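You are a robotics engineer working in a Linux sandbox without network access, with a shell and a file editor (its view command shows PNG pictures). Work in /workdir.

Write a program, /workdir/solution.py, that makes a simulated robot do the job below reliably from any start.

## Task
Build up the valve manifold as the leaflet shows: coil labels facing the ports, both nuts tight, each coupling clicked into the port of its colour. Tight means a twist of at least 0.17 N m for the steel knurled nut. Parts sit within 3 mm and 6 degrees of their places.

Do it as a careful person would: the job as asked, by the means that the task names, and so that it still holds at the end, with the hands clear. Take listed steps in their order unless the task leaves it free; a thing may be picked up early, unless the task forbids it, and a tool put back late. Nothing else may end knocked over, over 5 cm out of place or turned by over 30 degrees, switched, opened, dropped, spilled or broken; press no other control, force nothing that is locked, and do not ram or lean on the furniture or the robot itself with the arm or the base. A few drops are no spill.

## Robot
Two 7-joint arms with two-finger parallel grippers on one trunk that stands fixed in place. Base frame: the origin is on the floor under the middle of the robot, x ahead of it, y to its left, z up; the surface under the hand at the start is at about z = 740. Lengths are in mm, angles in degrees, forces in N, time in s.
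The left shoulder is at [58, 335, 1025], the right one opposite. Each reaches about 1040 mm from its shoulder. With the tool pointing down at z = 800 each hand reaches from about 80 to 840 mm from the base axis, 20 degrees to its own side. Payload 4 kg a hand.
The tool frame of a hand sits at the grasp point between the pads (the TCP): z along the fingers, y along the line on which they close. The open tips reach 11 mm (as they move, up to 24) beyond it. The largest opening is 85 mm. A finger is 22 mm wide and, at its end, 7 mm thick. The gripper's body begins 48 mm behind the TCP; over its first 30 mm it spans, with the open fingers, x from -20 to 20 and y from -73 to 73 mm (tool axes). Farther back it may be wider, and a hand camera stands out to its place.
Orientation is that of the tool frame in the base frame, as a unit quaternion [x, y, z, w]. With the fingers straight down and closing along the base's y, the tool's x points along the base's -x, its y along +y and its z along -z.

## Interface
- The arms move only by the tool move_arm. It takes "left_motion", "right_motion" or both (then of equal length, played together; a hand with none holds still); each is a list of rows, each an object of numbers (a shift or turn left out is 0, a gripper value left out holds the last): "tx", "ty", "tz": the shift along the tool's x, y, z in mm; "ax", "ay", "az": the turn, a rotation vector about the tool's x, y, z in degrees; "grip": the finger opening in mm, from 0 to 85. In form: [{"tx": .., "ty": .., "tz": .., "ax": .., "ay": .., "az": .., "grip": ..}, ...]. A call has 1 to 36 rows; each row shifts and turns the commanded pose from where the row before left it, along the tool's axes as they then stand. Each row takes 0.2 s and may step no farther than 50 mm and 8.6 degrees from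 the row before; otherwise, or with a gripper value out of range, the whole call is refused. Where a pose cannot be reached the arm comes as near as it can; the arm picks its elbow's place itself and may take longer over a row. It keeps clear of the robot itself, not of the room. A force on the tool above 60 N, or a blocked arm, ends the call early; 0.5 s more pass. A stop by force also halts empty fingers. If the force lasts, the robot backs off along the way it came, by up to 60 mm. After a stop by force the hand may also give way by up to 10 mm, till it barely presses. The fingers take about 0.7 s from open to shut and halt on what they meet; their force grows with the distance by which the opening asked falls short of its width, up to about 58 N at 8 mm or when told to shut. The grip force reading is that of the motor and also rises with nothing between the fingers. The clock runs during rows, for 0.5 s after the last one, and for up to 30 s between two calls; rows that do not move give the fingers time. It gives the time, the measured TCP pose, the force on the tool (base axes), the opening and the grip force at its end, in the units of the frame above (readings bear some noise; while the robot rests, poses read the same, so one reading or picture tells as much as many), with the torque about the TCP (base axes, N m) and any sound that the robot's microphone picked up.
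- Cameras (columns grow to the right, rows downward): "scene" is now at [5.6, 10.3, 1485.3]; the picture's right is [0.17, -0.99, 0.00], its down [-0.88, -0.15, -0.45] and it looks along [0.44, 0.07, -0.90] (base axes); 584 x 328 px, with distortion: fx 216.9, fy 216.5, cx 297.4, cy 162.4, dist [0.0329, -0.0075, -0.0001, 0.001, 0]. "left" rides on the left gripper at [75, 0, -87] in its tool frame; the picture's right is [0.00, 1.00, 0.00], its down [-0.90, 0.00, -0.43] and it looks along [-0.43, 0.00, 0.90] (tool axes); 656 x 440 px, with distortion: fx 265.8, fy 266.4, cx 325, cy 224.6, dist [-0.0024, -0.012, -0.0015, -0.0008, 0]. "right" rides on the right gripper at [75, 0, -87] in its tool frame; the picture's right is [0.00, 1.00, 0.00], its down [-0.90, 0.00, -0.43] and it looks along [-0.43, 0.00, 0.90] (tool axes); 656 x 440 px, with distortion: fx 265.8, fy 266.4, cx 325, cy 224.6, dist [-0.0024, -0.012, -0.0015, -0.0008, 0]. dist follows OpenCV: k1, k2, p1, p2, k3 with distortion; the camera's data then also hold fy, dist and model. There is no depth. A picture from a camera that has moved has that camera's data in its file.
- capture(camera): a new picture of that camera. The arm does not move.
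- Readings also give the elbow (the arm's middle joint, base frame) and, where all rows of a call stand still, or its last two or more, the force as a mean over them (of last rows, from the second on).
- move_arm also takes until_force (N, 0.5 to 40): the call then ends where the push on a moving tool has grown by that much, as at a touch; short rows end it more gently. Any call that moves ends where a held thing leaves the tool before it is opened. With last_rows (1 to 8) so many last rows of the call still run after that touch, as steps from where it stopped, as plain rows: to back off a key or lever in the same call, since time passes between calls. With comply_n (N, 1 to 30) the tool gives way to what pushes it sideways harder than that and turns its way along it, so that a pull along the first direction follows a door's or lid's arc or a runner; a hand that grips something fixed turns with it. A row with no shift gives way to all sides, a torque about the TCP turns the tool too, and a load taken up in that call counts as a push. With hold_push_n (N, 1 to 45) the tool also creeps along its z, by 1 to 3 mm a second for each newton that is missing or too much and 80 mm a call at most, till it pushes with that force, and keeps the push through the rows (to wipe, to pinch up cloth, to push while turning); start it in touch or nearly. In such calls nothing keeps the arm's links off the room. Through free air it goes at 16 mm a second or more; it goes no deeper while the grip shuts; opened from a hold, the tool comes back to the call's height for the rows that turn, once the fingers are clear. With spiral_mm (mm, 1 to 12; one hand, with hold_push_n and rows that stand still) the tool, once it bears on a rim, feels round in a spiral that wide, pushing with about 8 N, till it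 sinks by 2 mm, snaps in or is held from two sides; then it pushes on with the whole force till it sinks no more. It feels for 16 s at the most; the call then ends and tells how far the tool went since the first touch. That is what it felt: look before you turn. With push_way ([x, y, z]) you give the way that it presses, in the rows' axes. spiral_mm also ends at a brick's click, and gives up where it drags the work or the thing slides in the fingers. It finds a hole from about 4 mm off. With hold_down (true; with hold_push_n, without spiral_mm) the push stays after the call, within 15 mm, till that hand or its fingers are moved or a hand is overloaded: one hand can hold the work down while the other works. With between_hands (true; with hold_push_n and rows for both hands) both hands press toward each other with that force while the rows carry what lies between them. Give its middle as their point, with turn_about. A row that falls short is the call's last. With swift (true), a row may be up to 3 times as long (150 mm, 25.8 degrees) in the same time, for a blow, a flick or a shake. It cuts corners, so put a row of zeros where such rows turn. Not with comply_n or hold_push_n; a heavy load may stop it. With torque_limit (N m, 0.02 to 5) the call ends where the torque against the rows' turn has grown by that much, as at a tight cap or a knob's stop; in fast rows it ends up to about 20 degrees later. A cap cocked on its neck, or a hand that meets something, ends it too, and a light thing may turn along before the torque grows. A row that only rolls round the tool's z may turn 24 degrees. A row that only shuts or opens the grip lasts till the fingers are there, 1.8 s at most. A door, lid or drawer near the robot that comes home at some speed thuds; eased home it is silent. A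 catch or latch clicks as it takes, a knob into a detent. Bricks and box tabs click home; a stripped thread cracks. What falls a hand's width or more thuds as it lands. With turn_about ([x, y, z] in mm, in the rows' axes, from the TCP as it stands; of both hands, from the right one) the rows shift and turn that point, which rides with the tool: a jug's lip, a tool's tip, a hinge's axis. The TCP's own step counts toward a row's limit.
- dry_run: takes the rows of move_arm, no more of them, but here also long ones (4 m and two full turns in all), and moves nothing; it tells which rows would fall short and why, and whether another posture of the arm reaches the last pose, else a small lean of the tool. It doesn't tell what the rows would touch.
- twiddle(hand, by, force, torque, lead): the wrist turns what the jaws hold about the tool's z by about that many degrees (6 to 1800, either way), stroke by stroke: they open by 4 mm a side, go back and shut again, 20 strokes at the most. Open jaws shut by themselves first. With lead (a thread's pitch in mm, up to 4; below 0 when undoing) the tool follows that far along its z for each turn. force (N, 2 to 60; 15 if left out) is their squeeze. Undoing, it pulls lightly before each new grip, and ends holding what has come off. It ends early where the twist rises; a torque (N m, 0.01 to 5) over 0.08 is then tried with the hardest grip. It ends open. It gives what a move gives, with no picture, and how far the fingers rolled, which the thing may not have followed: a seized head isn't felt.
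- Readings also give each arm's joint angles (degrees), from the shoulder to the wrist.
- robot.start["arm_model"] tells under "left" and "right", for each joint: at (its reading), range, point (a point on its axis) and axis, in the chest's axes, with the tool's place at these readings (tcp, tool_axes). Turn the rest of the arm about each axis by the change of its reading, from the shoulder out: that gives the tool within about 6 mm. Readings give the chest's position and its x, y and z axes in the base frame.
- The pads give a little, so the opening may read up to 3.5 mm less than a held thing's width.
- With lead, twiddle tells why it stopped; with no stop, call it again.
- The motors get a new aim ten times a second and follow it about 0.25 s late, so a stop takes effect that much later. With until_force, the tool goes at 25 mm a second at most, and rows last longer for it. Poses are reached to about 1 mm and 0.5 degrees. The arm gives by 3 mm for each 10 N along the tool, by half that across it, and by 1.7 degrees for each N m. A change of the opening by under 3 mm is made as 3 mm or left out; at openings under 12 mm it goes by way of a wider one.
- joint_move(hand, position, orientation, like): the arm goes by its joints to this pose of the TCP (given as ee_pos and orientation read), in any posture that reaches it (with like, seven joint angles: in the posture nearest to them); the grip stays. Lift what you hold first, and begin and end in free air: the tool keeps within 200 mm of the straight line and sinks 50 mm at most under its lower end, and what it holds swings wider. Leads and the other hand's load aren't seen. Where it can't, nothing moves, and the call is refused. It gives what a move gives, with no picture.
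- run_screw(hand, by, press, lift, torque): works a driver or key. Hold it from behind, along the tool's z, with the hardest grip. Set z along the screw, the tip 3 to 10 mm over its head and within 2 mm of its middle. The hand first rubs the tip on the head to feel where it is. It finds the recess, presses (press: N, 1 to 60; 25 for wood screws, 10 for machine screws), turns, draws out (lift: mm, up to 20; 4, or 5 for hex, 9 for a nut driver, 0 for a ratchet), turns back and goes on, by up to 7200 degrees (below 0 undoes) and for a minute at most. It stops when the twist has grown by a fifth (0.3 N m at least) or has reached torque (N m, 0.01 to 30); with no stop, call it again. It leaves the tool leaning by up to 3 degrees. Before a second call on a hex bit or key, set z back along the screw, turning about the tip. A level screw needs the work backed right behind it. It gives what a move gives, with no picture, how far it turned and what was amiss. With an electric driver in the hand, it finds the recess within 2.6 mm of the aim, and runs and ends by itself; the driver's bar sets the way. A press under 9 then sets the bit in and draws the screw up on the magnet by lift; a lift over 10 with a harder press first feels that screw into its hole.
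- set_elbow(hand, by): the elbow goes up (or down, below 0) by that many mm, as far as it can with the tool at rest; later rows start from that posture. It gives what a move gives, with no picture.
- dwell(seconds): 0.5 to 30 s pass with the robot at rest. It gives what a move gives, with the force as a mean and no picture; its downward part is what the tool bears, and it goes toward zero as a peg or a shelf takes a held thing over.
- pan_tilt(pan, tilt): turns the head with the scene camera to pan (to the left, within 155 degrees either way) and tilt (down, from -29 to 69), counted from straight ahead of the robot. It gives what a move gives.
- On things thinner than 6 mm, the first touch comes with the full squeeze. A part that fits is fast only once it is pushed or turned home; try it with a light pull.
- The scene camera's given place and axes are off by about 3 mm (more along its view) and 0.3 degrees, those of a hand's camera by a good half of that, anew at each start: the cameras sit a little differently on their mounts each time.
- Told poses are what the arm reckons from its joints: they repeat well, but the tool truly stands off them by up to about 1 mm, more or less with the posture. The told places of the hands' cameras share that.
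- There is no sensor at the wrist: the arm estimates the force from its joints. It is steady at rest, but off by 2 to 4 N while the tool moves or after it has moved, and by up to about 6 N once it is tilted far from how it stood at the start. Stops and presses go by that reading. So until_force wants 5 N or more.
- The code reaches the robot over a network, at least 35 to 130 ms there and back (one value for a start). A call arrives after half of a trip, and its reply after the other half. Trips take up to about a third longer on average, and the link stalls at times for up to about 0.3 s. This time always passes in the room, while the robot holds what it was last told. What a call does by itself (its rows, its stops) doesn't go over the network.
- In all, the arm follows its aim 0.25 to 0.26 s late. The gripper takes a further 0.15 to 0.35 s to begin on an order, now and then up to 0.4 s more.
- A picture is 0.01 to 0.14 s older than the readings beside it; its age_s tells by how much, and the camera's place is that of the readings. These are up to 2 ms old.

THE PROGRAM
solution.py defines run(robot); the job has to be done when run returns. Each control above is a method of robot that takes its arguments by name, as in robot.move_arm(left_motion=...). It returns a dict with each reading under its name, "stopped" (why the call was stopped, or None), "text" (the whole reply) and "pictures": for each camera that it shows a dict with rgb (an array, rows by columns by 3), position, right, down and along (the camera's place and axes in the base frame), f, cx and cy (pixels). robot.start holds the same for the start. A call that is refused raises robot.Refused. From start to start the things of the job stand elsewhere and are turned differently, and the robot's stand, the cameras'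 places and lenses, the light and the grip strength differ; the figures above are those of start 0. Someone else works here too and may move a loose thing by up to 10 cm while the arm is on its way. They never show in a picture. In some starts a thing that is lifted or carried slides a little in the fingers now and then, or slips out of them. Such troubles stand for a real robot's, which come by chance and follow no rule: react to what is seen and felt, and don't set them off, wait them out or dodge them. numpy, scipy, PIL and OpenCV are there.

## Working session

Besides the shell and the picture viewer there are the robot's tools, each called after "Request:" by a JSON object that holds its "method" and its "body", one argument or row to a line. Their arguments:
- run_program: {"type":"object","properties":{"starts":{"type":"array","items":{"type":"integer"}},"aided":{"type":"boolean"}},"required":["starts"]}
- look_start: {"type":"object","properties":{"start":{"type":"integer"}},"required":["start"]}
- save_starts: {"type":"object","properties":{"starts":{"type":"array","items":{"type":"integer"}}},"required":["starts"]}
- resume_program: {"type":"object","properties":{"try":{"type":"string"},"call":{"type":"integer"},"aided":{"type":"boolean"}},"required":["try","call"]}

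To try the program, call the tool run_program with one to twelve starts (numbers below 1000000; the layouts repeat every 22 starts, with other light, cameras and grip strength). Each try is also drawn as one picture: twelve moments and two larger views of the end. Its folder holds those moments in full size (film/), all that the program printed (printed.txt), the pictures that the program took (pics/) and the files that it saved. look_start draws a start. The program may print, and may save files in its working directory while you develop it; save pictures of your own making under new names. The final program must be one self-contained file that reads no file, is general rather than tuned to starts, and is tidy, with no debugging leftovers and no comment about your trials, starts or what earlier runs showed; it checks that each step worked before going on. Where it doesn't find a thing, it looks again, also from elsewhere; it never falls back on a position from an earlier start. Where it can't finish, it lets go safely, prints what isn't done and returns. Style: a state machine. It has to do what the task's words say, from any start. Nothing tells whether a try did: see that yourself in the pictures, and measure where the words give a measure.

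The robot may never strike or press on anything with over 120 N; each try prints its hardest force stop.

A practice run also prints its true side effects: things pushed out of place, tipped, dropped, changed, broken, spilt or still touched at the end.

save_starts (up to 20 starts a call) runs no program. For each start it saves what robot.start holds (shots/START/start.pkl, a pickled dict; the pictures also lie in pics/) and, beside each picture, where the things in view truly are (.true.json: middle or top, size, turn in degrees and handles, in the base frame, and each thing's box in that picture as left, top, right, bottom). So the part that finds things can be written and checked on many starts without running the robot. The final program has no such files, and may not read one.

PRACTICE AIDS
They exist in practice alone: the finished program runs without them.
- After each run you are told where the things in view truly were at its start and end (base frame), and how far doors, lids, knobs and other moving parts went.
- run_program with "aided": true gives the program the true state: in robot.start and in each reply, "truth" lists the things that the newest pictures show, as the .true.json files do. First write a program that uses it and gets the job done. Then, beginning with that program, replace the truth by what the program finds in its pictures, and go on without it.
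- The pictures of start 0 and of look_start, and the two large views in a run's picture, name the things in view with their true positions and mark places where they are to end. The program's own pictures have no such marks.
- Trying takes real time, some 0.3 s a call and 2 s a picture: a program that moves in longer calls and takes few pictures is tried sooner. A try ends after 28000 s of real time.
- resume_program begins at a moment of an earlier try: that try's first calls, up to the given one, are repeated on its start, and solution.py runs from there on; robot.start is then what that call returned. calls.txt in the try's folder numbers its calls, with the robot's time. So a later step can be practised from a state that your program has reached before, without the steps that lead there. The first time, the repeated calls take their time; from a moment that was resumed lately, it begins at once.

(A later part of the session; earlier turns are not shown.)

```bash
cd /workdir && cat src/50_arm.py src/55_travel.py
```

```text
# ---------------------------------------------------------------- the arms

ROW_KEYS = ("tx", "ty", "tz", "ax", "ay", "az")
ROW_TURN = 8.2
MOST_ROWS = 36
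MOST_STRAIN = 4.5
TOUCH = 12.0                        # N
SIDE_GIVE = 0.15                    # mm for each N across the tool


class Hitch(Exception):
    """A step did not go as planned."""


class Refusal(Hitch):
    """The robot would not take a call."""


def lean_and_spin(pose):
    """A tool's orientation as a spin about the vertical followed by a lean (a level rotation vector)."""
    lean = unit(np.cross(-Z, pose[:3, 2])) * angle(-Z, pose[:3, 2])
    return lean, heading((turn(-lean) @ pose @ DOWN)[:3, 0])


def tool_pose(position, lean, spin):
    return shift(*position) @ turn(lean) @ turn(spin * Z) @ DOWN


def straight(start, goal, step):
    """Poses along the straight way from start to goal, each at most one row from the last."""
    move, rotation = goal[:3, 3] - start[:3, 3], rotvec(inverse(start) @ goal)
    count = int(max(1, np.ceil(norm(move) / step), np.ceil(norm(rotation) / ROW_TURN)))
    return [shift(*move * k / count) @ start @ turn(rotation * k / count) for k in range(1, count + 1)]


class Kinematics:
    """Foresees an arm's postures. With all joints at zero it stands straight up; they twist and bend by turns."""

    SWIVELS = np.radians([0, -12, 12, -25, 25, -40, 40])[:, None]

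    def __init__(self, model, chest):
        self.chest = chest
        self.at, self.limits, self.points, self.axes = (np.array(model[key], float)
                                                        for key in ("at", "range", "point", "axis"))
        self.limits[[3, 5], 0] = 8            # elbow and wrist stay bent
        self.tool = shift(*model["tcp"])
        self.tool[:3, :3] = Rotation.from_matrix(np.transpose(model["tool_axes"])).as_matrix()
        self.shoulder = apply(chest, self.points[1])
        self.upper, self.fore, self.hand = norm(np.diff([*self.points[[1, 3, 5]], model["tcp"]], axis=0), axis=1)
        self.upright, rates, _ = self.forward(np.zeros(7))
        self.signs = np.sign(rates[3:].sum(0))
        self.lane = [-np.inf, np.inf]         # the range of y that elbow, wrist and tool keep to

    def forward(self, joints):
        """The tool's pose, its rates of change with the joints, and the places of elbow, wrist and tool."""
        frame, points, axes = self.chest, [], []
        for point, axis, change in zip(self.points, self.axes, joints - self.at):
            points.append(apply(frame, point))
            axes.append(frame[:3, :3] @ axis)
            link = turn(axis * change)
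            link[:3, 3] = point - link[:3, :3] @ point
            frame = frame @ link
        tool = frame @ self.tool
        rates = np.vstack([np.radians(np.cross(axes, tool[:3, 3] - points)).T, np.transpose(axes)])
        return tool, rates, np.array([points[3], points[5], tool[:3, 3]])

    def stray(self, places):
        """How far elbow, wrist and tool lie outside the arm's lane. The elbow, which is hard to foresee,
        keeps further in, and off the neck."""
        stray = np.maximum(self.lane[0] - places[..., 1], places[..., 1] - self.lane[1])
        stray[..., 0] = np.maximum(stray[..., 0] + 30, 200 - norm(places[..., 0, :2], axis=-1))
        return stray

    def follow(self, joints, poses):
        """The joints after these poses, each reached with the least joint motion; None if the arm would bind."""
        tool, rates, places = self.forward(joints)
        leeway = np.maximum(0, self.stray(places) + 3)
        low, high = np.minimum(self.limits[:, 0] + 4, joints - 1), np.maximum(self.limits[:, 1] - 4, joints + 1)
        for pose in poses:
            before = joints
            for _ in range(3):
                error = np.r_[pose[:3, 3] - tool[:3, 3], rotvec(pose @ inverse(tool))]
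                if norm(error) < 0.5:
                    break
                joints = joints + rates.T @ np.linalg.solve(rates @ rates.T + 1e-4 * np.eye(6), error)
                tool, rates, places = self.forward(joints)
            if (joints < low).any() or (joints > high).any() or np.abs(joints - before).max() > 14:
                return None
            if places[0, 2] < self.shoulder[2] or (self.stray(places) > leeway).any():
                return None
        return joints

    def strain(self, joints):
        """How awkward postures are: near a joint's end, stretched, with a straight wrist or a swung elbow."""
        spare = np.minimum(joints - self.limits[:, 0], self.limits[:, 1] - joints)
        return ((np.maximum(0, (22, 20, 22, 12, 22, 14, 20) - spare) ** 2).sum(-1) / 40
                + (np.maximum(0, (12, 32, 32) - joints[..., 1::2]) ** 2).sum(-1) / 70 + (joints[..., 2] / 75) ** 2)

    def wrist(self, pose):
        """Where the wrist is, from the shoulder."""
        return pose[:3, 3] - self.hand * pose[:3, 2] - self.shoulder

    def raised(self, joints, pose, height):
        """The joints after going straight up from a pose; None if the arm would bind."""
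        return self.follow(joints, straight(pose, shift(z=height) @ pose, 20))

    def posture(self, pose):
        """The strain and the joints of the easiest posture with the elbow up; the strain is inf out of reach."""
        wrist = self.wrist(pose)
        span, out = norm(wrist), unit(wrist)
        if not 260 < span < self.upper + self.fore - 5:
            return np.inf, None
        along = (self.upper ** 2 + span ** 2 - self.fore ** 2) / (2 * span)
        up = unit(Z - out * out[2])
        bulge = up * np.cos(self.SWIVELS) + np.cross(out, up) * np.sin(self.SWIVELS)
        elbow = along * out + np.sqrt(self.upper ** 2 - along ** 2) * bulge
        hinge = np.cross(bulge, out)
        upper, fore = (np.stack([np.cross(hinge, z), hinge, z], -1) for z in (unit(elbow), unit(wrist - elbow)))
        hand = fore.transpose(0, 2, 1) @ pose[:3, :3] @ self.upright[:3, :3].T
        joints = np.c_[twist_bend_twist(upper), [angle(elbow[0], wrist - elbow[0])] * len(elbow), twist_bend_twist(hand)]
        joints = wrap(joints * self.signs)
        stray = self.stray(np.stack(np.broadcast_arrays(self.shoulder + elbow, self.shoulder + wrist, pose[:3, 3]), 1))
        strain = self.strain(joints) + (np.maximum(0, stray + 28) ** 2).sum(1) / 60
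        return strain.min(), joints[strain.argmin()]


def twist_bend_twist(frames):
    return np.degrees([np.arctan2(frames[:, 1, 2], frames[:, 0, 2]), np.arccos(np.clip(frames[:, 2, 2], -1, 1)),
                       np.arctan2(frames[:, 2, 1], -frames[:, 2, 0])]).T


class Link:
    """The robot, and its newest readings."""

    def __init__(self, robot):
        self.robot, self.readings = robot, dict(robot.start)

    def call(self, control, **arguments):
        try:
            reply = getattr(self.robot, control)(**arguments)
        except self.robot.Refused as refusal:
            raise Refusal(f"{control} was refused: {refusal}") from None
        self.readings.update(reply)
        return reply


class Arm:
    def __init__(self, link, name):
        self.link, self.name = link, name
        chest = shift(*link.readings["chest position"])
        chest[:3, :3] = np.transpose(link.readings["chest axes"])
        self.kinematics = Kinematics(link.readings["arm_model"][name], chest)
        self.side = np.sign(self.kinematics.shoulder[1])
        self.camera = Body(None, MOUNT)        # in the tool's frame
        self.aim = self.pose                   # where the rows given so far have sent the tool

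    def reading(self, what):
        return np.array(self.link.readings[f"{self.name}_{what}"], float)

    @property
    def pose(self):
        pose = shift(*self.reading("ee_pos"))
        pose[:3, :3] = Rotation.from_quat(self.reading("orientation")).as_matrix()
        return pose

    @property
    def joints(self):
        return self.reading("joint angles")

    @property
    def opening(self):
        return float(np.clip(self.reading("opening"), 0, OPEN + 1))

    def play(self, rows, **options):
        return self.link.call("move_arm", **{f"{self.name}_motion": rows}, **options)

    def follow(self, poses, grip=None, **options):
        """Sends the tool through the poses; returns why it was stopped, or None."""
        rows = []
        for pose in poses:
            step, self.aim = inverse(self.aim) @ pose, pose
            rows.append(dict(zip(ROW_KEYS, np.r_[step[:3, 3], rotvec(step)].round(4).tolist())))
        if grip is not None:
            rows[0]["grip"] = float(grip)
        for first in range(0, len(rows), MOST_ROWS):
            stopped = self.play(rows[first:first + MOST_ROWS], **options)["stopped"]
            if stopped:
                self.aim = self.pose
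                return stopped
        return None

    def glide(self, poses, **options):
        """Moves through free air and comes to rest. The joints stick a little, so a small miss is only half believed."""
        stopped = self.follow(poses + poses[-1:], **options)
        if stopped:
            raise Hitch(f"the {self.name} hand was stopped: {stopped}")
        miss = inverse(self.aim) @ self.pose
        miss = np.r_[miss[:3, 3], rotvec(miss)]
        self.aim = self.aim @ twist(miss * (0.5 if norm(miss) < 2 else 1))

    def move(self, goal, step=25.0, **options):
        self.glide(straight(self.aim, goal, step), **options)

    def lift(self, height):
        self.move(shift(z=height) @ self.aim, step=12)

    def lower(self, goal, step):
        """Goes over the goal and down to it, or till the hand touches something; returns how far short it stays."""
        above = shift(z=self.aim[2, 3] - goal[2, 3]) @ goal
        stopped = self.follow(straight(self.aim, above, step) + straight(above, goal, step), until_force=TOUCH)
        if stopped and "as much as was asked" not in stopped:
            raise Hitch(f"the {self.name} hand was stopped: {stopped}")
        return self.pose[2, 3] - goal[2, 3]

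    def push(self, most):
        """Pushes along the tool in small steps, up to that force, and eases off; tells whether something snapped in.

        The arm tends sideways under the load, so each step also sets the tool back on its line and takes off
        the side force. What still sticks at the full force is rocked a little."""
        line, idle, force = self.pose, self.reading("contact_force"), np.zeros(3)
        for _ in range(24):
            miss = inverse(self.pose) @ line
            aside = miss[:3, 3] + SIDE_GIVE * force @ line[:3, :3]
            stopped = self.follow([self.aim @ twist((*aside[:2], 2.5, *rotvec(miss)))])
            snapped, force = "snap" in self.link.readings["text"], self.reading("contact_force") - idle
            if snapped or stopped or norm(force) > most:
                break
        if not snapped and not stopped:
            self.follow([self.aim @ shift(*nudge) for radius in (1.2, 2.2) for nudge in ring(radius, 10)])
            snapped = "snap" in self.link.readings["text"]
        eased = line @ shift(z=(inverse(line) @ self.pose)[2, 3])
        self.follow(straight(self.aim, eased, 25) + [eased] * 2)
        return snapped

    def twiddle(self, degrees, torque):
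        """Turns a nut down; returns how far the fingers rolled, and whether its twist rose to the torque."""
        text = self.link.call("twiddle", hand=self.name, by=float(degrees), torque=torque, lead=THREAD_PITCH)["text"]
        self.aim = self.pose
        rolled = re.search(r"fingers rolled: (-?[\d.]+)", text)
        return float(rolled[1]) if rolled else 0.0, "rose to the torque" in text

    def swing(self, goal, joints):
        """Goes by the joints, into the given posture; in two legs where one of them has to turn very far."""
        if np.abs(joints - self.joints).max() > 175:
            halfway = (joints + self.joints) / 2
            self.swing(self.kinematics.forward(halfway)[0], halfway)
        reply = self.link.call("joint_move", hand=self.name, position=goal[:3, 3].tolist(), like=joints.tolist(),
                               orientation=Rotation.from_matrix(goal[:3, :3]).as_quat().tolist())
        self.aim = self.pose
        if reply["stopped"]:
            raise Hitch(f"the {self.name} hand was stopped: {reply['stopped']}")

    def grip(self, opening):
        self.play([{"grip": float(np.clip(opening, 0, OPEN))}])

    def look(self, load=None):
        picture = self.link.call("capture", camera=self.name)["pictures"][self.name]
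        return View(picture, self.camera, self.pose, self.opening, load)


# ---------------------------------------------------------------- getting about

class Pilot:
    """Takes a hand from place to place, clear of what is on the bench, while the other one waits aside."""

    HEADROOM = 20.0

    def __init__(self, arms, bench):
        self.arms, self.bench = arms, bench
        self.mark_lanes()

    def mark_lanes(self):
        """Keeps each arm off the other's berth, and the left one off the wall."""
        for arm in self.arms:
            arm.kinematics.lane = [-340, self.bench.wall - 90] if arm.side > 0 else [-1080, 140]

    def berth(self, arm):
        """Where the hand waits."""
        place = (420, 350) if arm.side > 0 else (380, -590)
        return tool_pose((*place, self.bench.height + 270), 0 * Z, 150 * arm.side)

    def park(self, arm):
        if gap(arm.pose, self.berth(arm))[0] > 20:
            self.cross(arm, self.berth(arm))

    def travel(self, arm, pose, height=0.0, load=None, grip=None):
        """Brings the tool to that height over the pose, in a posture in which it can go on down.

        load is what it holds, as a body in the tool's frame."""
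        for other in self.arms:
            if other is not arm:
                self.park(other)
        self.cross(arm, pose, height, load, grip)
        goal = shift(z=height) @ pose
        if max(gap(arm.pose, goal)) > 2.5:
            arm.move(goal)
        if max(gap(arm.pose, goal)) > 4:
            raise Hitch(f"the {arm.name} hand falls short of its goal")

    def is_clear(self, arm, poses, load=None, margin=HEADROOM):
        carried = [Body(gripper_shape(OPEN if arm.opening > 55 else 55), np.eye(4)), Body(gripper_shape(10), np.eye(4))]
        obstacles = self.bench.obstacles()
        for pose, body in product(poses, carried + [load] * bool(load)):
            moved = Body(body.shape, pose @ body.pose)
            if moved.lowest < self.bench.height + margin or moved.clearance(obstacles, margin) < margin:
                return False
        return True

    def cross(self, arm, pose, height=0.0, load=None, grip=None):
        kinematics, goal = arm.kinematics, shift(z=height) @ pose
        strain, posture = kinematics.posture(pose)
        posture = kinematics.raised(posture, pose, height) if strain < 2 * MOST_STRAIN else None
        if posture is None:
            raise Hitch(f"the {arm.name} hand can't reach its goal")
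        for route in self.routes(arm, goal, load):
            joints = kinematics.follow(arm.joints, route + straight(goal, pose, 20))
            if joints is not None and kinematics.strain(joints) < strain + 1:
                arm.glide(route, grip=grip)
                return
            legs = load and self.legs(arm, route, posture, load)
            if legs:
                with suppress(Refusal):
                    for leg in legs:
                        arm.swing(*leg)
                    return
                break
        self.change_posture(arm, goal, posture, load, grip)

    def routes(self, arm, goal, load):
        """Ways to the goal that rise no higher than need be: the hand spins the short way or the long way,
        and goes from one lean to the other at once or by way of upright."""
        (lean, spin), (end_lean, end_spin) = lean_and_spin(arm.aim), lean_and_spin(goal)
        start, across = arm.aim[:3, 3], goal[:3, 3] - arm.aim[:3, 3]
        short = wrap(end_spin - spin)
        for halfway, swing in product(((lean + end_lean) / 2, 0 * Z), (short, short - 360 * np.sign(short))):
            tilt = 2 * max(norm(halfway - lean), norm(halfway - end_lean))
            count = int(max(norm(across) / (35 if load else 42), (abs(swing) + tilt) / ROW_TURN)) + 2
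            line = [tool_pose(start + k * across, halfway + abs(2 * k - 1) * ((lean if k < 0.5 else end_lean) - halfway),
                              spin + k * swing) for k in np.linspace(0, 1, count)]
            needs = [next((rise for rise in range(0, 300, 20) if self.is_clear(arm, [shift(z=rise) @ pose], load)), 300)
                     for pose in line[1:-1]]
            apart = np.abs(np.subtract.outer(range(count), range(count)))
            rises = ([0, *needs, 0] - 20 * np.maximum(0, apart - 1)).max(1)
            way = [arm.aim] + [shift(z=rise) @ pose for rise, pose in zip(rises, line)] + [goal]
            yield [pose for here, there in zip(way, way[1:]) for pose in straight(here, there, 48)]

    def can_swing(self, arm, first, last, load, margin=HEADROOM):
        """Whether the arm keeps to its lane, and the hand clear of things, on the way from one posture to another."""
        steps = np.linspace(first, last, 3 + int(np.abs(last - first).max() / 6))
        sweep, _, places = map(np.array, zip(*map(arm.kinematics.forward, steps)))
        sag, stray = sweep[[0, -1], 2, 3].min() - sweep[:, 2, 3].min(), arm.kinematics.stray(places).max(1)
        return sag < 40 and stray.max() <= max(0, stray[0] + 3) and self.is_clear(arm, sweep, load, margin)

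    def legs(self, arm, route, posture, load):
        """The route as short swings that end in this posture, so that a part can't fall far; None if there are no such."""
        kinematics, poses = arm.kinematics, route[::-4][::-1]
        postures = [arm.joints]
        for pose in poses:
            strain, joints = (0, posture) if pose is poses[-1] else kinematics.posture(pose)
            joints = kinematics.follow(joints, [pose]) if strain < 2 * MOST_STRAIN else None
            if joints is None or np.abs(joints - postures[-1]).max() > 80 or not self.can_swing(arm, postures[-1], joints, load, 12):
                return None
            postures.append(joints)
        return list(zip(poses, postures[1:]))

    def climb(self, arm, joints, pose):
        """The way up from a pose, and the joints at its top. A stretched arm is drawn in, a leaning hand is righted."""
        kinematics, way = arm.kinematics, [pose]
        while way[-1][2, 3] < self.bench.height + 230:
            pose = shift(z=20) @ way[-1]
            lean, spin = lean_and_spin(pose)
            steps = (pose, shift(*-12 * unit(kinematics.wrist(pose) * (1, 1, 0))) @ pose,
                     tool_pose(pose[:3, 3], unit(lean) * max(0, norm(lean) - 6), spin))
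            options = [(kinematics.strain(after) + 0.2 * (step is not pose), after, step)
                       for step in steps for after in [kinematics.follow(joints, [step])] if after is not None]
            if not options:
                break
            _, joints, pose = min(options, key=lambda option: option[0])
            way.append(pose)
        return way, joints

    def change_posture(self, arm, goal, posture, load, grip):
        """Goes up, swings by the joints (past a pose near the shoulder if need be) and comes down."""
        up, first = self.climb(arm, arm.joints, arm.aim)
        down, last = self.climb(arm, posture, goal)
        near = tool_pose((440, 220 * arm.side, self.bench.height + 270), 0 * Z, 160 * arm.side)
        arm.glide(up, grip=grip)
        if self.can_swing(arm, first, last, load):
            with suppress(Refusal):
                arm.swing(down[-1], last)
        if max(gap(arm.pose, down[-1])) > 10:
            arm.swing(near, arm.kinematics.posture(near)[1])
            arm.swing(down[-1], last)
        arm.glide(down[::-1])

    def vantage(self, arm, point, distance, spin=None):
        """The nearest and least leaning pose from which the arm's camera sees the point past its fingers, or None."""
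        bearing = heading(point - arm.kinematics.shoulder)
        spin = bearing + 30 * arm.side if spin is None else spin
        for farther, lean in product((0, 30, 60), (0, 15, 30, 45)):
            facing = tool_pose(point, apply(turn(bearing * Z), -lean * Y), spin)
            pose = facing @ shift(*-MOUNT[:3, 3] - (distance + farther) * unit(Z - 0.27 * X))
            if arm.kinematics.posture(pose)[0] < 1.5 and self.is_clear(arm, [pose]):
                return pose
        return None

    def tour(self, arm, poses):
        """Pictures from the poses, the nearest one next."""
        poses, views = [pose for pose in poses if pose is not None], []
        while poses:
            self.travel(arm, poses.pop(np.argmin([gap(arm.aim, pose)[0] for pose in poses])), grip=OPEN)
            views.append(arm.look())
        return views

    def look_over(self, points, distance=255.0):
        """Pictures of the points, each taken by the arm on its side."""
        return [view for arm in self.arms for view in
                self.tour(arm, [self.vantage(arm, point, distance) for point in points if (point[1] > 0) == (arm.side > 0)])]

    def look_round(self, thing, distance=160.0):
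        """Four close pictures of a thing by one camera: two from either end, or from a coil's label and its back."""
        options, (axis, spread) = [], (thing.pose[:3, 1], 110) if thing.kind is COIL else (thing.pose[:3, 2], 75)
        for arm, half_turn in product(self.arms, (0, 180)):
            spin = half_turn + (heading(axis) + 90 if abs(axis[2]) < 0.9 else 45 * arm.side)
            points = thing.middle + apply(turn(spin * Z), grid((-10, 45), (-spread, spread), [0]))
            poses = [self.vantage(arm, point, distance, spin) for point in points]
            cost = sum(20 if pose is None else arm.kinematics.posture(pose)[0] + (pose[2, 3] - thing.middle[2]) / 30
                       + gap(arm.aim, pose)[0] / 1000 for pose in poses)
            options.append((cost, arm, poses))
        return self.tour(*min(options, key=lambda option: option[0])[1:])
```

View /workdir/runs/048_start619/film.png

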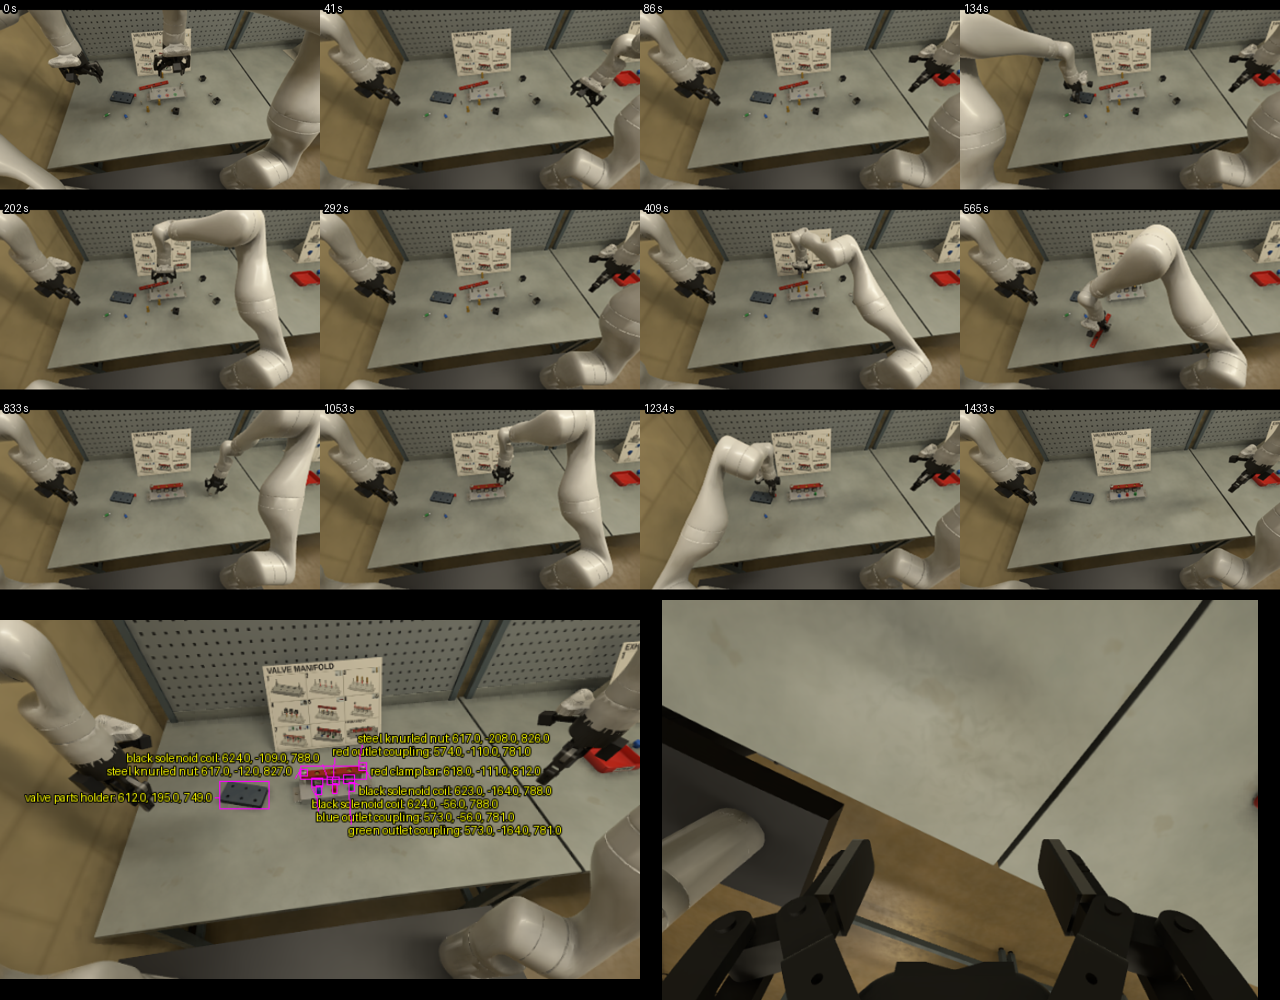

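```bash
cd /workdir && grep -n joint_move runs/048_start619/calls.txt | cut -d: -f2 | awk '{printf "%s@%s ", $1, $2}'; echo; python3 dev/lp.py 048_start619 0 700 | tr ' ' '\n' | grep 'l(' | tr '\n' ' '; echo; cat dev/logger.py; cat dev/x4.py; cat dev/st.py
```

```text
3@8.1 5@10.5 7@13.6 9@20.8 102@185.2 103@189.2 133@242.4 140@268.5 141@277.4 148@296.5 332@610.2 336@620.8 443@1148.5 444@1150.5 445@1152.5 446@1154.3 447@1156.2 448@1158.1 449@1159.8 450@1161.6 451@1163.3 452@1165.0 453@1166.6 454@1168.1 455@1169.5 501@1242.0 502@1243.7 503@1245.2 563@1343.9 587@1395.5 
000l(477,261,1054) 014l(518,285,899) 016l(646,285,899) 019l(648,112,899) 021l(518,111,899) 023l(388,110,899) 026l(387,283,899) 059l(732,287,896) 062l(735,125,896) 077l(437,346,845) 079l(389,321,845) 082l(453,186,844) 084l(503,210,845) 087l(548,184,845) 089l(543,130,845) 091l(692,118,844) 093l(698,172,845) 096l(540,67,841) 098l(540,66,805) 100l(541,66,780) 105l(616,-56,856) 113l(618,-56,857) 115l(671,-82,841) 117l(709,-43,842) 119l(619,53,842) 126l(551,33,836) 178l(604,255,848) 180l(604,255,814) 182l(604,255,789) 187l(615,-157,859) 199l(616,-156,860) 317l(446,-156,848) 319l(448,-155,813) 321l(448,-155,788) 325l(608,-163,878) 333l(608,-164,878) 477l(471,362,806) 479l(518,389,806) 481l(592,259,806) 483l(543,232,806) 486l(492,271,826) 488l(493,272,792) 490l(492,272,767) 506l(553,-163,865) 514l(553,-164,864) 537l(553,198,806) 539l(545,144,806) 541l(694,124,807) 543l(701,178,806) 545l(617,110,827) 547l(616,109,792) 550l(617,110,766) 556l(359,-58,826) 563l(360,-58,827) 565l(286,-33,807) 567l(285,22,806) 569l(435,22,806) 571l(435,-33,806) 573l(375,-58,827) 575l(376,-59,792) 577l(376,-58,767) 581l(554,-109,866) 588l(555,-110,864) 612l(537,178,805) 614l(562,130,806) 618l(428,61,806) 620l(403,110,806) 623l(449,161,828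) 625l(447,161,793) 627l(448,161,768) 632l(552,-56,863) 639l(552,-56,860) 

DEV_ARM_MODEL={'left': {'at': [-19.38, 23.06, -46.13, 81.33, 16.56, 82.55, 153.42], 'range': [[-175.0, 175.0], [-126.0, 126.0], [-175.0, 175.0], [2.0, 145.0], [-175.0, 175.0], [-117.0, 117.0], [-175.0, 175.0]], 'point': [[60.0, 330.0, -128.4], [58.2, 335.1, 0.0], [133.8, 368.4, 193.6], [209.0, 390.2, 388.9], [391.3, 292.1, 363.7], [485.2, 245.0, 350.0], [485.1, 244.9, 182.5]], 'axis': [[0.0, 0.0, -1.0], [-0.3318, 0.9434, 0.0], [0.3695, 0.1299, 0.9201], [0.3959, 0.8738, -0.2824], [0.8868, -0.4436, -0.1296], [0.4474, 0.8943, 0.0002], [0.0001, 0.0002, -1.0]], 'slides': [False, False, False, False, False, False, False], 'tcp': [485.1, 244.9, 40.5], 'tool_axes': [[-1.0, 0.0, -0.0001], [0.0, 1.0, 0.0002], [0.0001, 0.0002, -1.0]]}, 'right': {'at': [-10.83, 28.76, -45.94, 77.39, 20.41, 82.23, 145.76], 'range': [[-175.0, 175.0], [-126.0, 126.0], [-175.0, 175.0], [2.0, 145.0], [-175.0, 175.0], [-117.0, 117.0], [-175.0, 175.0]], 'point': [[60.0, -330.0, -128.4], [59.0, -335.3, 0.0], [157.2, -360.6, 184.4], [253.5, -374.5, 371.1], [421.2, -253.2, 345.1], [507.9, -194.0, 330.8], [507.8, -193.8, 163.3]], 'axis': [[0.0, 0.0, 1.0], [0.1879, 0.9822, 0.0], [-0.4726, 0.0904, -0.8766], [-0.4881, 0.8014, 0.3458], [-0.8193, -0.5573, 0.1352], [-0.5624, 0.8269, 0.0002], [0.0001, -0.0002, 1.0]], 'slides': [False, False, False, False, False, False, False], 'tcp': [507.7, -193.8, 21.3], 'tool_axes': [[-1.0, 0.0004, 0.0001], [0.0004, 1.0, 0.0002], [-0.0001, 0.0002, -1.0]]}}


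# ---- development logging
import pickle as _pickle, time as _time
import builtins as _b
_LOG=[None]
def print(*a,**k):
    if _LOG[0] is None: _LOG[0]=open('log.txt','w')
    _b.print(*a,**k,file=_LOG[0],flush=True)
class Logged:
    def __init__(s,robot):
        s._r=robot; s.start={"arm_model":DEV_ARM_MODEL,**robot.start}; s.truth=robot.start.get("truth"); s.Refused=robot.Refused; s.n=0; s.f=open('calls.pkl','wb'); s.npic=0
        _pickle.dump(('start',{},{k:v for k,v in robot.start.items() if k!='pictures'}),s.f)
    def __getattr__(s,name):
        def call(**k):
            t=_time.time(); L=getattr(s._r,name)(**k); s.n+=1
            _pickle.dump((name,k,{a:b for a,b in L.items() if a!='pictures'}),s.f); s.f.flush()
            if L.get('truth'): s.truth=L['truth']
            if name=='capture': print(f'   #{s.n} capture {k["camera"]} pic{s.npic}'); s.npic+=1; return L
            h=k.get('hand') or ('left' if 'left_motion' in k else 'right')
            extra=[l for l in L['text'].split('\n') if not l.startswith(('time','left_','right_','chest','head pan','left joints allow','right joints allow'))]
            opts={a:(len(b) if 'motion' in a else np.round(b,2).tolist()) for a,b in k.items() if a!='hand'}
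            if h+'_ee_pos' in L:
                R=Rotation.from_quat(L[h+'_orientation']).as_matrix()
                print(f"   #{s.n} t={L['time']} {'' if name=='move_arm' else name} {h[0]} {str(opts).replace(chr(39),'').replace(h+'_motion: ','')} p={L[h+'_ee_pos']} yaw={heading(R[:,1])-90:.1f} tilt={angle(R[:,2],-Z):.1f} F={L[h+'_contact_force']} T={L[h+'_ft_torque']} o={L[h+'_opening']} g={L[h+'_gripper_force']} j={[round(j) for j in L[h+'_joint angles']]} rt={_time.time()-t:.1f}".replace(', ',','),*extra)
            else: print(f'   #{s.n} {name}',*extra)
            return L
        return call

def _wrap(cls,name,after):
    f=getattr(cls,name)
    def g(s,*a,**k):
        before=[x.pose.copy() for x in a if isinstance(x,Body)]; t=_time.process_time()
        r=f(s,*a,**k); after(s,r,a,before,_time.process_time()-t); return r
    g.__name__=name; setattr(cls,name,g)
def _f(v): return str(np.round(v,1).tolist()).replace(' ','')
def _t(t): return f'{t.kind.name}{_f(t.middle)}/{angle(t.pose[:3,2],Z):.0f}:{t.match:.2f}'
_wrap(Bench,'seek',lambda s,r,a,b,t:print(' seek',len(a[0]),f'{t:.0f}s','missing',[k.name for k in s.missing()],'doubts',*map(_t,r[:3]),'| last',*map(_t,s.things[-2:])))
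_wrap(Bench,'review',lambda s,r,a,b,t:print(' review gone:',*map(_t,r),'| ok:',*[f'{x.kind.name[:4]}:{x.match:.2f}' for x in s.things if not x.fitted and norm(x.middle[:2]-np.mean(a[1],0))<150]))
_wrap(Bench,'pinpoint',lambda s,r,a,b,t:print(' pinpoint',_t(a[0]),'moved',_f(a[0].middle-apply(b[0],a[0].shape.middle))))
_wrap(Bench,'orient',lambda s,r,a,b,t:print(' orient',len(a[1]),_t(a[0]),f'ev {a[0].evidence:.2f}','FLIP'*int(a[0].pose[:3,2]@b[0][:3,2]<0)))
_wrap(Bench,'as_seen',lambda s,r,a,b,t:print(' as_seen',_f(r[:3,3]),_f(r[:3,3]-a[0][:3,3])))
_wrap(Job,'sits',lambda s,r,a,b,t:print(' SITS',r[0],len(a[1]),a[0].kind.name,f'{r[1].match:.2f}',_f((inverse(a[0].place)@r[1].pose)[:3,3]),_f(rotvec(inverse(a[0].place)@r[1].pose))))
_wrap(Planner,'next_transfer',lambda s,T,a,b,t:print(' plan',f'{t:.0f}s',T and f"{_t(T.thing)} home={T.home} {'SKEW'*T.pick.grasp.skewed} {T.pick.arm.name} w{T.pick.grasp.width:.0f} lean {angle(T.pick.tool[:3,2],-Z):.0f}/{angle(T.put.tool[:3,2],-Z):.0f} cost {T.pick.cost:.1f},{T.put.cost:.1f} to {_f(T.put.tool[:3,3])}"))
_wrap(Arm,'lower',lambda s,r,a,b,t:print(f' lower short {r:.1f} lat',_f((s.pose-a[0])[:2,3])))
_REAL={'n':0}
def _states():
    import inspect
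    for name,f in list(vars(Job).items()):
        if inspect.isfunction(f) and len(inspect.signature(f).parameters)==1 and name not in('run','holds_part','resume','look_about','look_from_ports','back_off','list_tasks','next_task'):
            def mk(f,name):
                def g(s):
                    sl=s.task and s.slot
                    print('==',name,s.task.verb if s.task else '',sl.kind.name if sl else '')
                    _pickle.dump(dict(n=_REAL['r'].n,state=name,things=[(t.kind.name,t.pose,t.fitted) for t in s.bench.things],block=[b.pose for b in s.bench.manifold],leaflet=[b.pose for b in s.bench.leaflet],cams={a.name:a.camera.pose for a in s.arms},load=s.load and s.load.pose,
                        thing=s.transfer and (s.transfer.thing.kind.name,s.transfer.thing.pose),home=s.transfer and s.transfer.home,arm=s.transfer and s.transfer.pick.arm.name,slot=sl and sl.place,ports=s.bench.ports,done=[t.done for t in s.tasks],proud=[t.proud for t in s.slots],aims={a.name:a.aim for a in s.arms}),_REAL['f']); _REAL['f'].flush()
                    if sl and sl.kind.name==DEV_STOP and name=='choose': return None
                    if DEV_SKIP_NUTS and name in('run_down','tighten'): return s.next_task
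                    if DEV_DROP and name=='carry' and _REAL['rng'].random()<DEV_DROP and s.task.hitches<2: _REAL['drop']=_REAL['rng'].random()
                    try: return f(s)
                    finally: _REAL['drop']=None
                return g
            setattr(Job,name,mk(f,name))
    glide=Arm.glide
    def dglide(s,poses,**k):
        j=_REAL['job']
        if _REAL.get('drop') is None or s is not j.transfer.pick.arm: return glide(s,poses,**k)
        glide(s,poses[:1+int(_REAL['drop']*len(poses))],**k); s.grip(s.opening+12); s.grip(0); raise Hitch('DEV DROP '+j.transfer.thing.kind.name+_f(s.pose[:3,3]))
    Arm.glide=dglide
_states()
def _restore(job,st):
    B=job.bench; K={k.name:k for k in KINDS}; M=np.array(st['block'][0])
    B.manifold=[Body(sh,np.array(p)) for sh,p in zip((BLOCK,STUD,STUD),st['block'])]; B.leaflet=[Body(LEAFLET,np.array(p)) for p in st['leaflet']]; B.height=M[2,3]-30; B.wall=M[1,3]+700; B.ports=st['ports']; B.area=M[:2,3]+(-380,-520),M[:2,3]+(260,540)
    for k,p,f in st['things']: t=Thing(K[k],np.array(p)); t.fitted=f; B.things.append(t)
    for a in job.arms: a.camera.pose=np.array(st['cams'][a.name]); a.aim=np.array(st['aims'][a.name]) if st['aims'] else a.pose
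    job.pilot.mark_lanes(); job.list_tasks()
    job.gone=[Thing(K[k],np.array(p)) for k,p in st.get('gone',())]
    for t,d in zip(job.tasks,st['done']): t.done=d
    for sl,p in zip(job.slots,st['proud']): sl.proud=p; sl.thing=next((t for t in B.things if t.fitted and t.kind is sl.kind and norm((t.pose-sl.seat)[:2,3])<8),None)
def run(robot):
    r=_REAL['r']=Logged(robot); _REAL['f']=open('states.pkl','wb'); job=_REAL['job']=Job(r); _REAL['rng']=np.random.default_rng()
    if DEV_RESUME: _restore(job,DEV_RESUME)
    try: job.run()
    except Exception:
        import traceback; print(traceback.format_exc()); _b.print(traceback.format_exc()[-400:])
    _b.print('tasks left',sum(not t.done for t in job.tasks),'hitches',sum(t.hitches for t in job.tasks))
from core import *
run,n=sys.argv[1].split(':'); st=[s for s in states('runs/'+run) if s['n']==int(n)][-1]
def L(x): return {k:L(v) for k,v in x.items()} if isinstance(x,dict) else [L(v) for v in x] if isinstance(x,(list,tuple)) else x.tolist() if isinstance(x,(np.ndarray,np.generic)) else x
print('DEV_RESUME=',L(st))
```

```bash
cd /workdir && cmp solution.py solution_clean_047.py; for r in "1,14" "128,160" "492,530" "556,596"; do sed -n "${r}p" runs/048_start619/calls.txt | awk '{printf "%s:%s:%s ", $1, $2, substr($4,1,4)}'; echo; echo; done; grep -l "was blocked" runs/*/printed.txt runs/*/log.txt 2>/dev/null; grep -h "was blocked" runs/*/printed.txt runs/*/log.txt 2>/dev/null | cut -c1-330 | head -20
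```

```text
1:5.0:move 2:6.0:move 3:8.1:join 4:9.1:move 5:10.5:join 6:11.5:move 7:13.6:join 8:14.7:move 9:20.8:join 10:22.6:move 11:22.7:capt 12:24.7:move 13:24.8:capt 14:27.0:move 

128:235.4:move 129:235.5:capt 130:237.1:move 131:237.2:capt 132:239.9:move 133:242.4:join 134:244.8:move 135:244.9:capt 136:252.8:move 137:256.4:move 138:256.5:capt 139:259.8:move 140:268.5:join 141:277.4:join 142:279.4:move 143:279.5:capt 144:281.1:move 145:281.2:capt 146:290.3:move 147:292.2:move 148:296.5:join 149:298.9:move 150:299.0:capt 151:301.3:move 152:301.4:capt 153:303.2:move 154:303.3:capt 155:304.8:move 156:306.6:move 157:310.2:move 158:310.3:capt 159:311.7:move 160:312.7:move 

492:1222.4:capt 493:1231.3:move 494:1231.4:capt 495:1233.8:move 496:1233.9:capt 497:1235.8:move 498:1235.9:capt 499:1238.0:move 500:1239.8:move 501:1242.0:join 502:1243.7:join 503:1245.2:join 504:1245.3:capt 505:1247.1:move 506:1248.1:move 507:1250.4:move 508:1251.2:move 509:1252.3:move 510:1254.2:move 511:1254.2:capt 512:1262.7:move 513:1262.8:capt 514:1264.4:move 515:1264.5:capt 516:1266.5:move 517:1266.6:capt 518:1268.2:move 519:1268.3:capt 520:1276.1:move 521:1276.2:capt 522:1278.7:move 523:1278.8:capt 524:1280.8:move 525:1280.9:capt 526:1282.4:move 527:1284.2:move 528:1287.8:move 529:1287.9:capt 530:1289.6:move 

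556:1325.0:capt 557:1331.4:move 558:1337.2:move 559:1337.3:capt 560:1338.9:move 561:1339.0:capt 562:1342.0:move 563:1343.9:join 564:1346.7:move 565:1346.8:capt 566:1348.4:move 567:1348.5:capt 568:1359.5:move 569:1360.9:move 570:1361.0:capt 571:1363.3:move 572:1363.4:capt 573:1365.4:move 574:1365.5:capt 575:1366.9:move 576:1368.8:move 577:1374.8:move 578:1374.9:capt 579:1376.5:move 580:1377.5:move 581:1380.1:move 582:1380.9:move 583:1382.1:move 584:1383.9:move 585:1384.0:capt 586:1386.6:move 587:1395.5:join 588:1396.5:move 589:1401.6:move 590:1401.7:capt 591:1403.4:move 592:1405.4:move 593:1406.6:move 594:1407.6:move 595:1408.4:move 596:1409.2:move 

runs/048_start619/printed.txt
runs/015_start0/log.txt
Hitch: the left hand was stopped: stopped (left hand): the arm was blocked; the commanded pose is now the measured one
Hitch: the left hand was stopped: stopped (left hand): the arm was blocked; the commanded pose is now the measured one
Hitch: the left hand was stopped: stopped (left hand): the arm was blocked; the commanded pose is now the measured one
   #340 t=576.4  l {19} p=[452.0,233.3,1012.1] yaw=-206.7 tilt=15.5 F=[-0.4,-1.3,-1.2] T=[0.07,-0.15,0.1] o=26.9 g=0.0 j=[-48,36,-96,109,-132,-68,146] rt=4.4 the left upper arm leant on something, up to 46 N hardest press of base, trunk or arm so far: 34 N stops so far: 1 stopped in row 15 (left hand): the arm was blocked (upper
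Hitch: the left hand was stopped: stopped in row 15 (left hand): the arm was blocked (upper arm on something outside); the commanded pose is now the measured one
```

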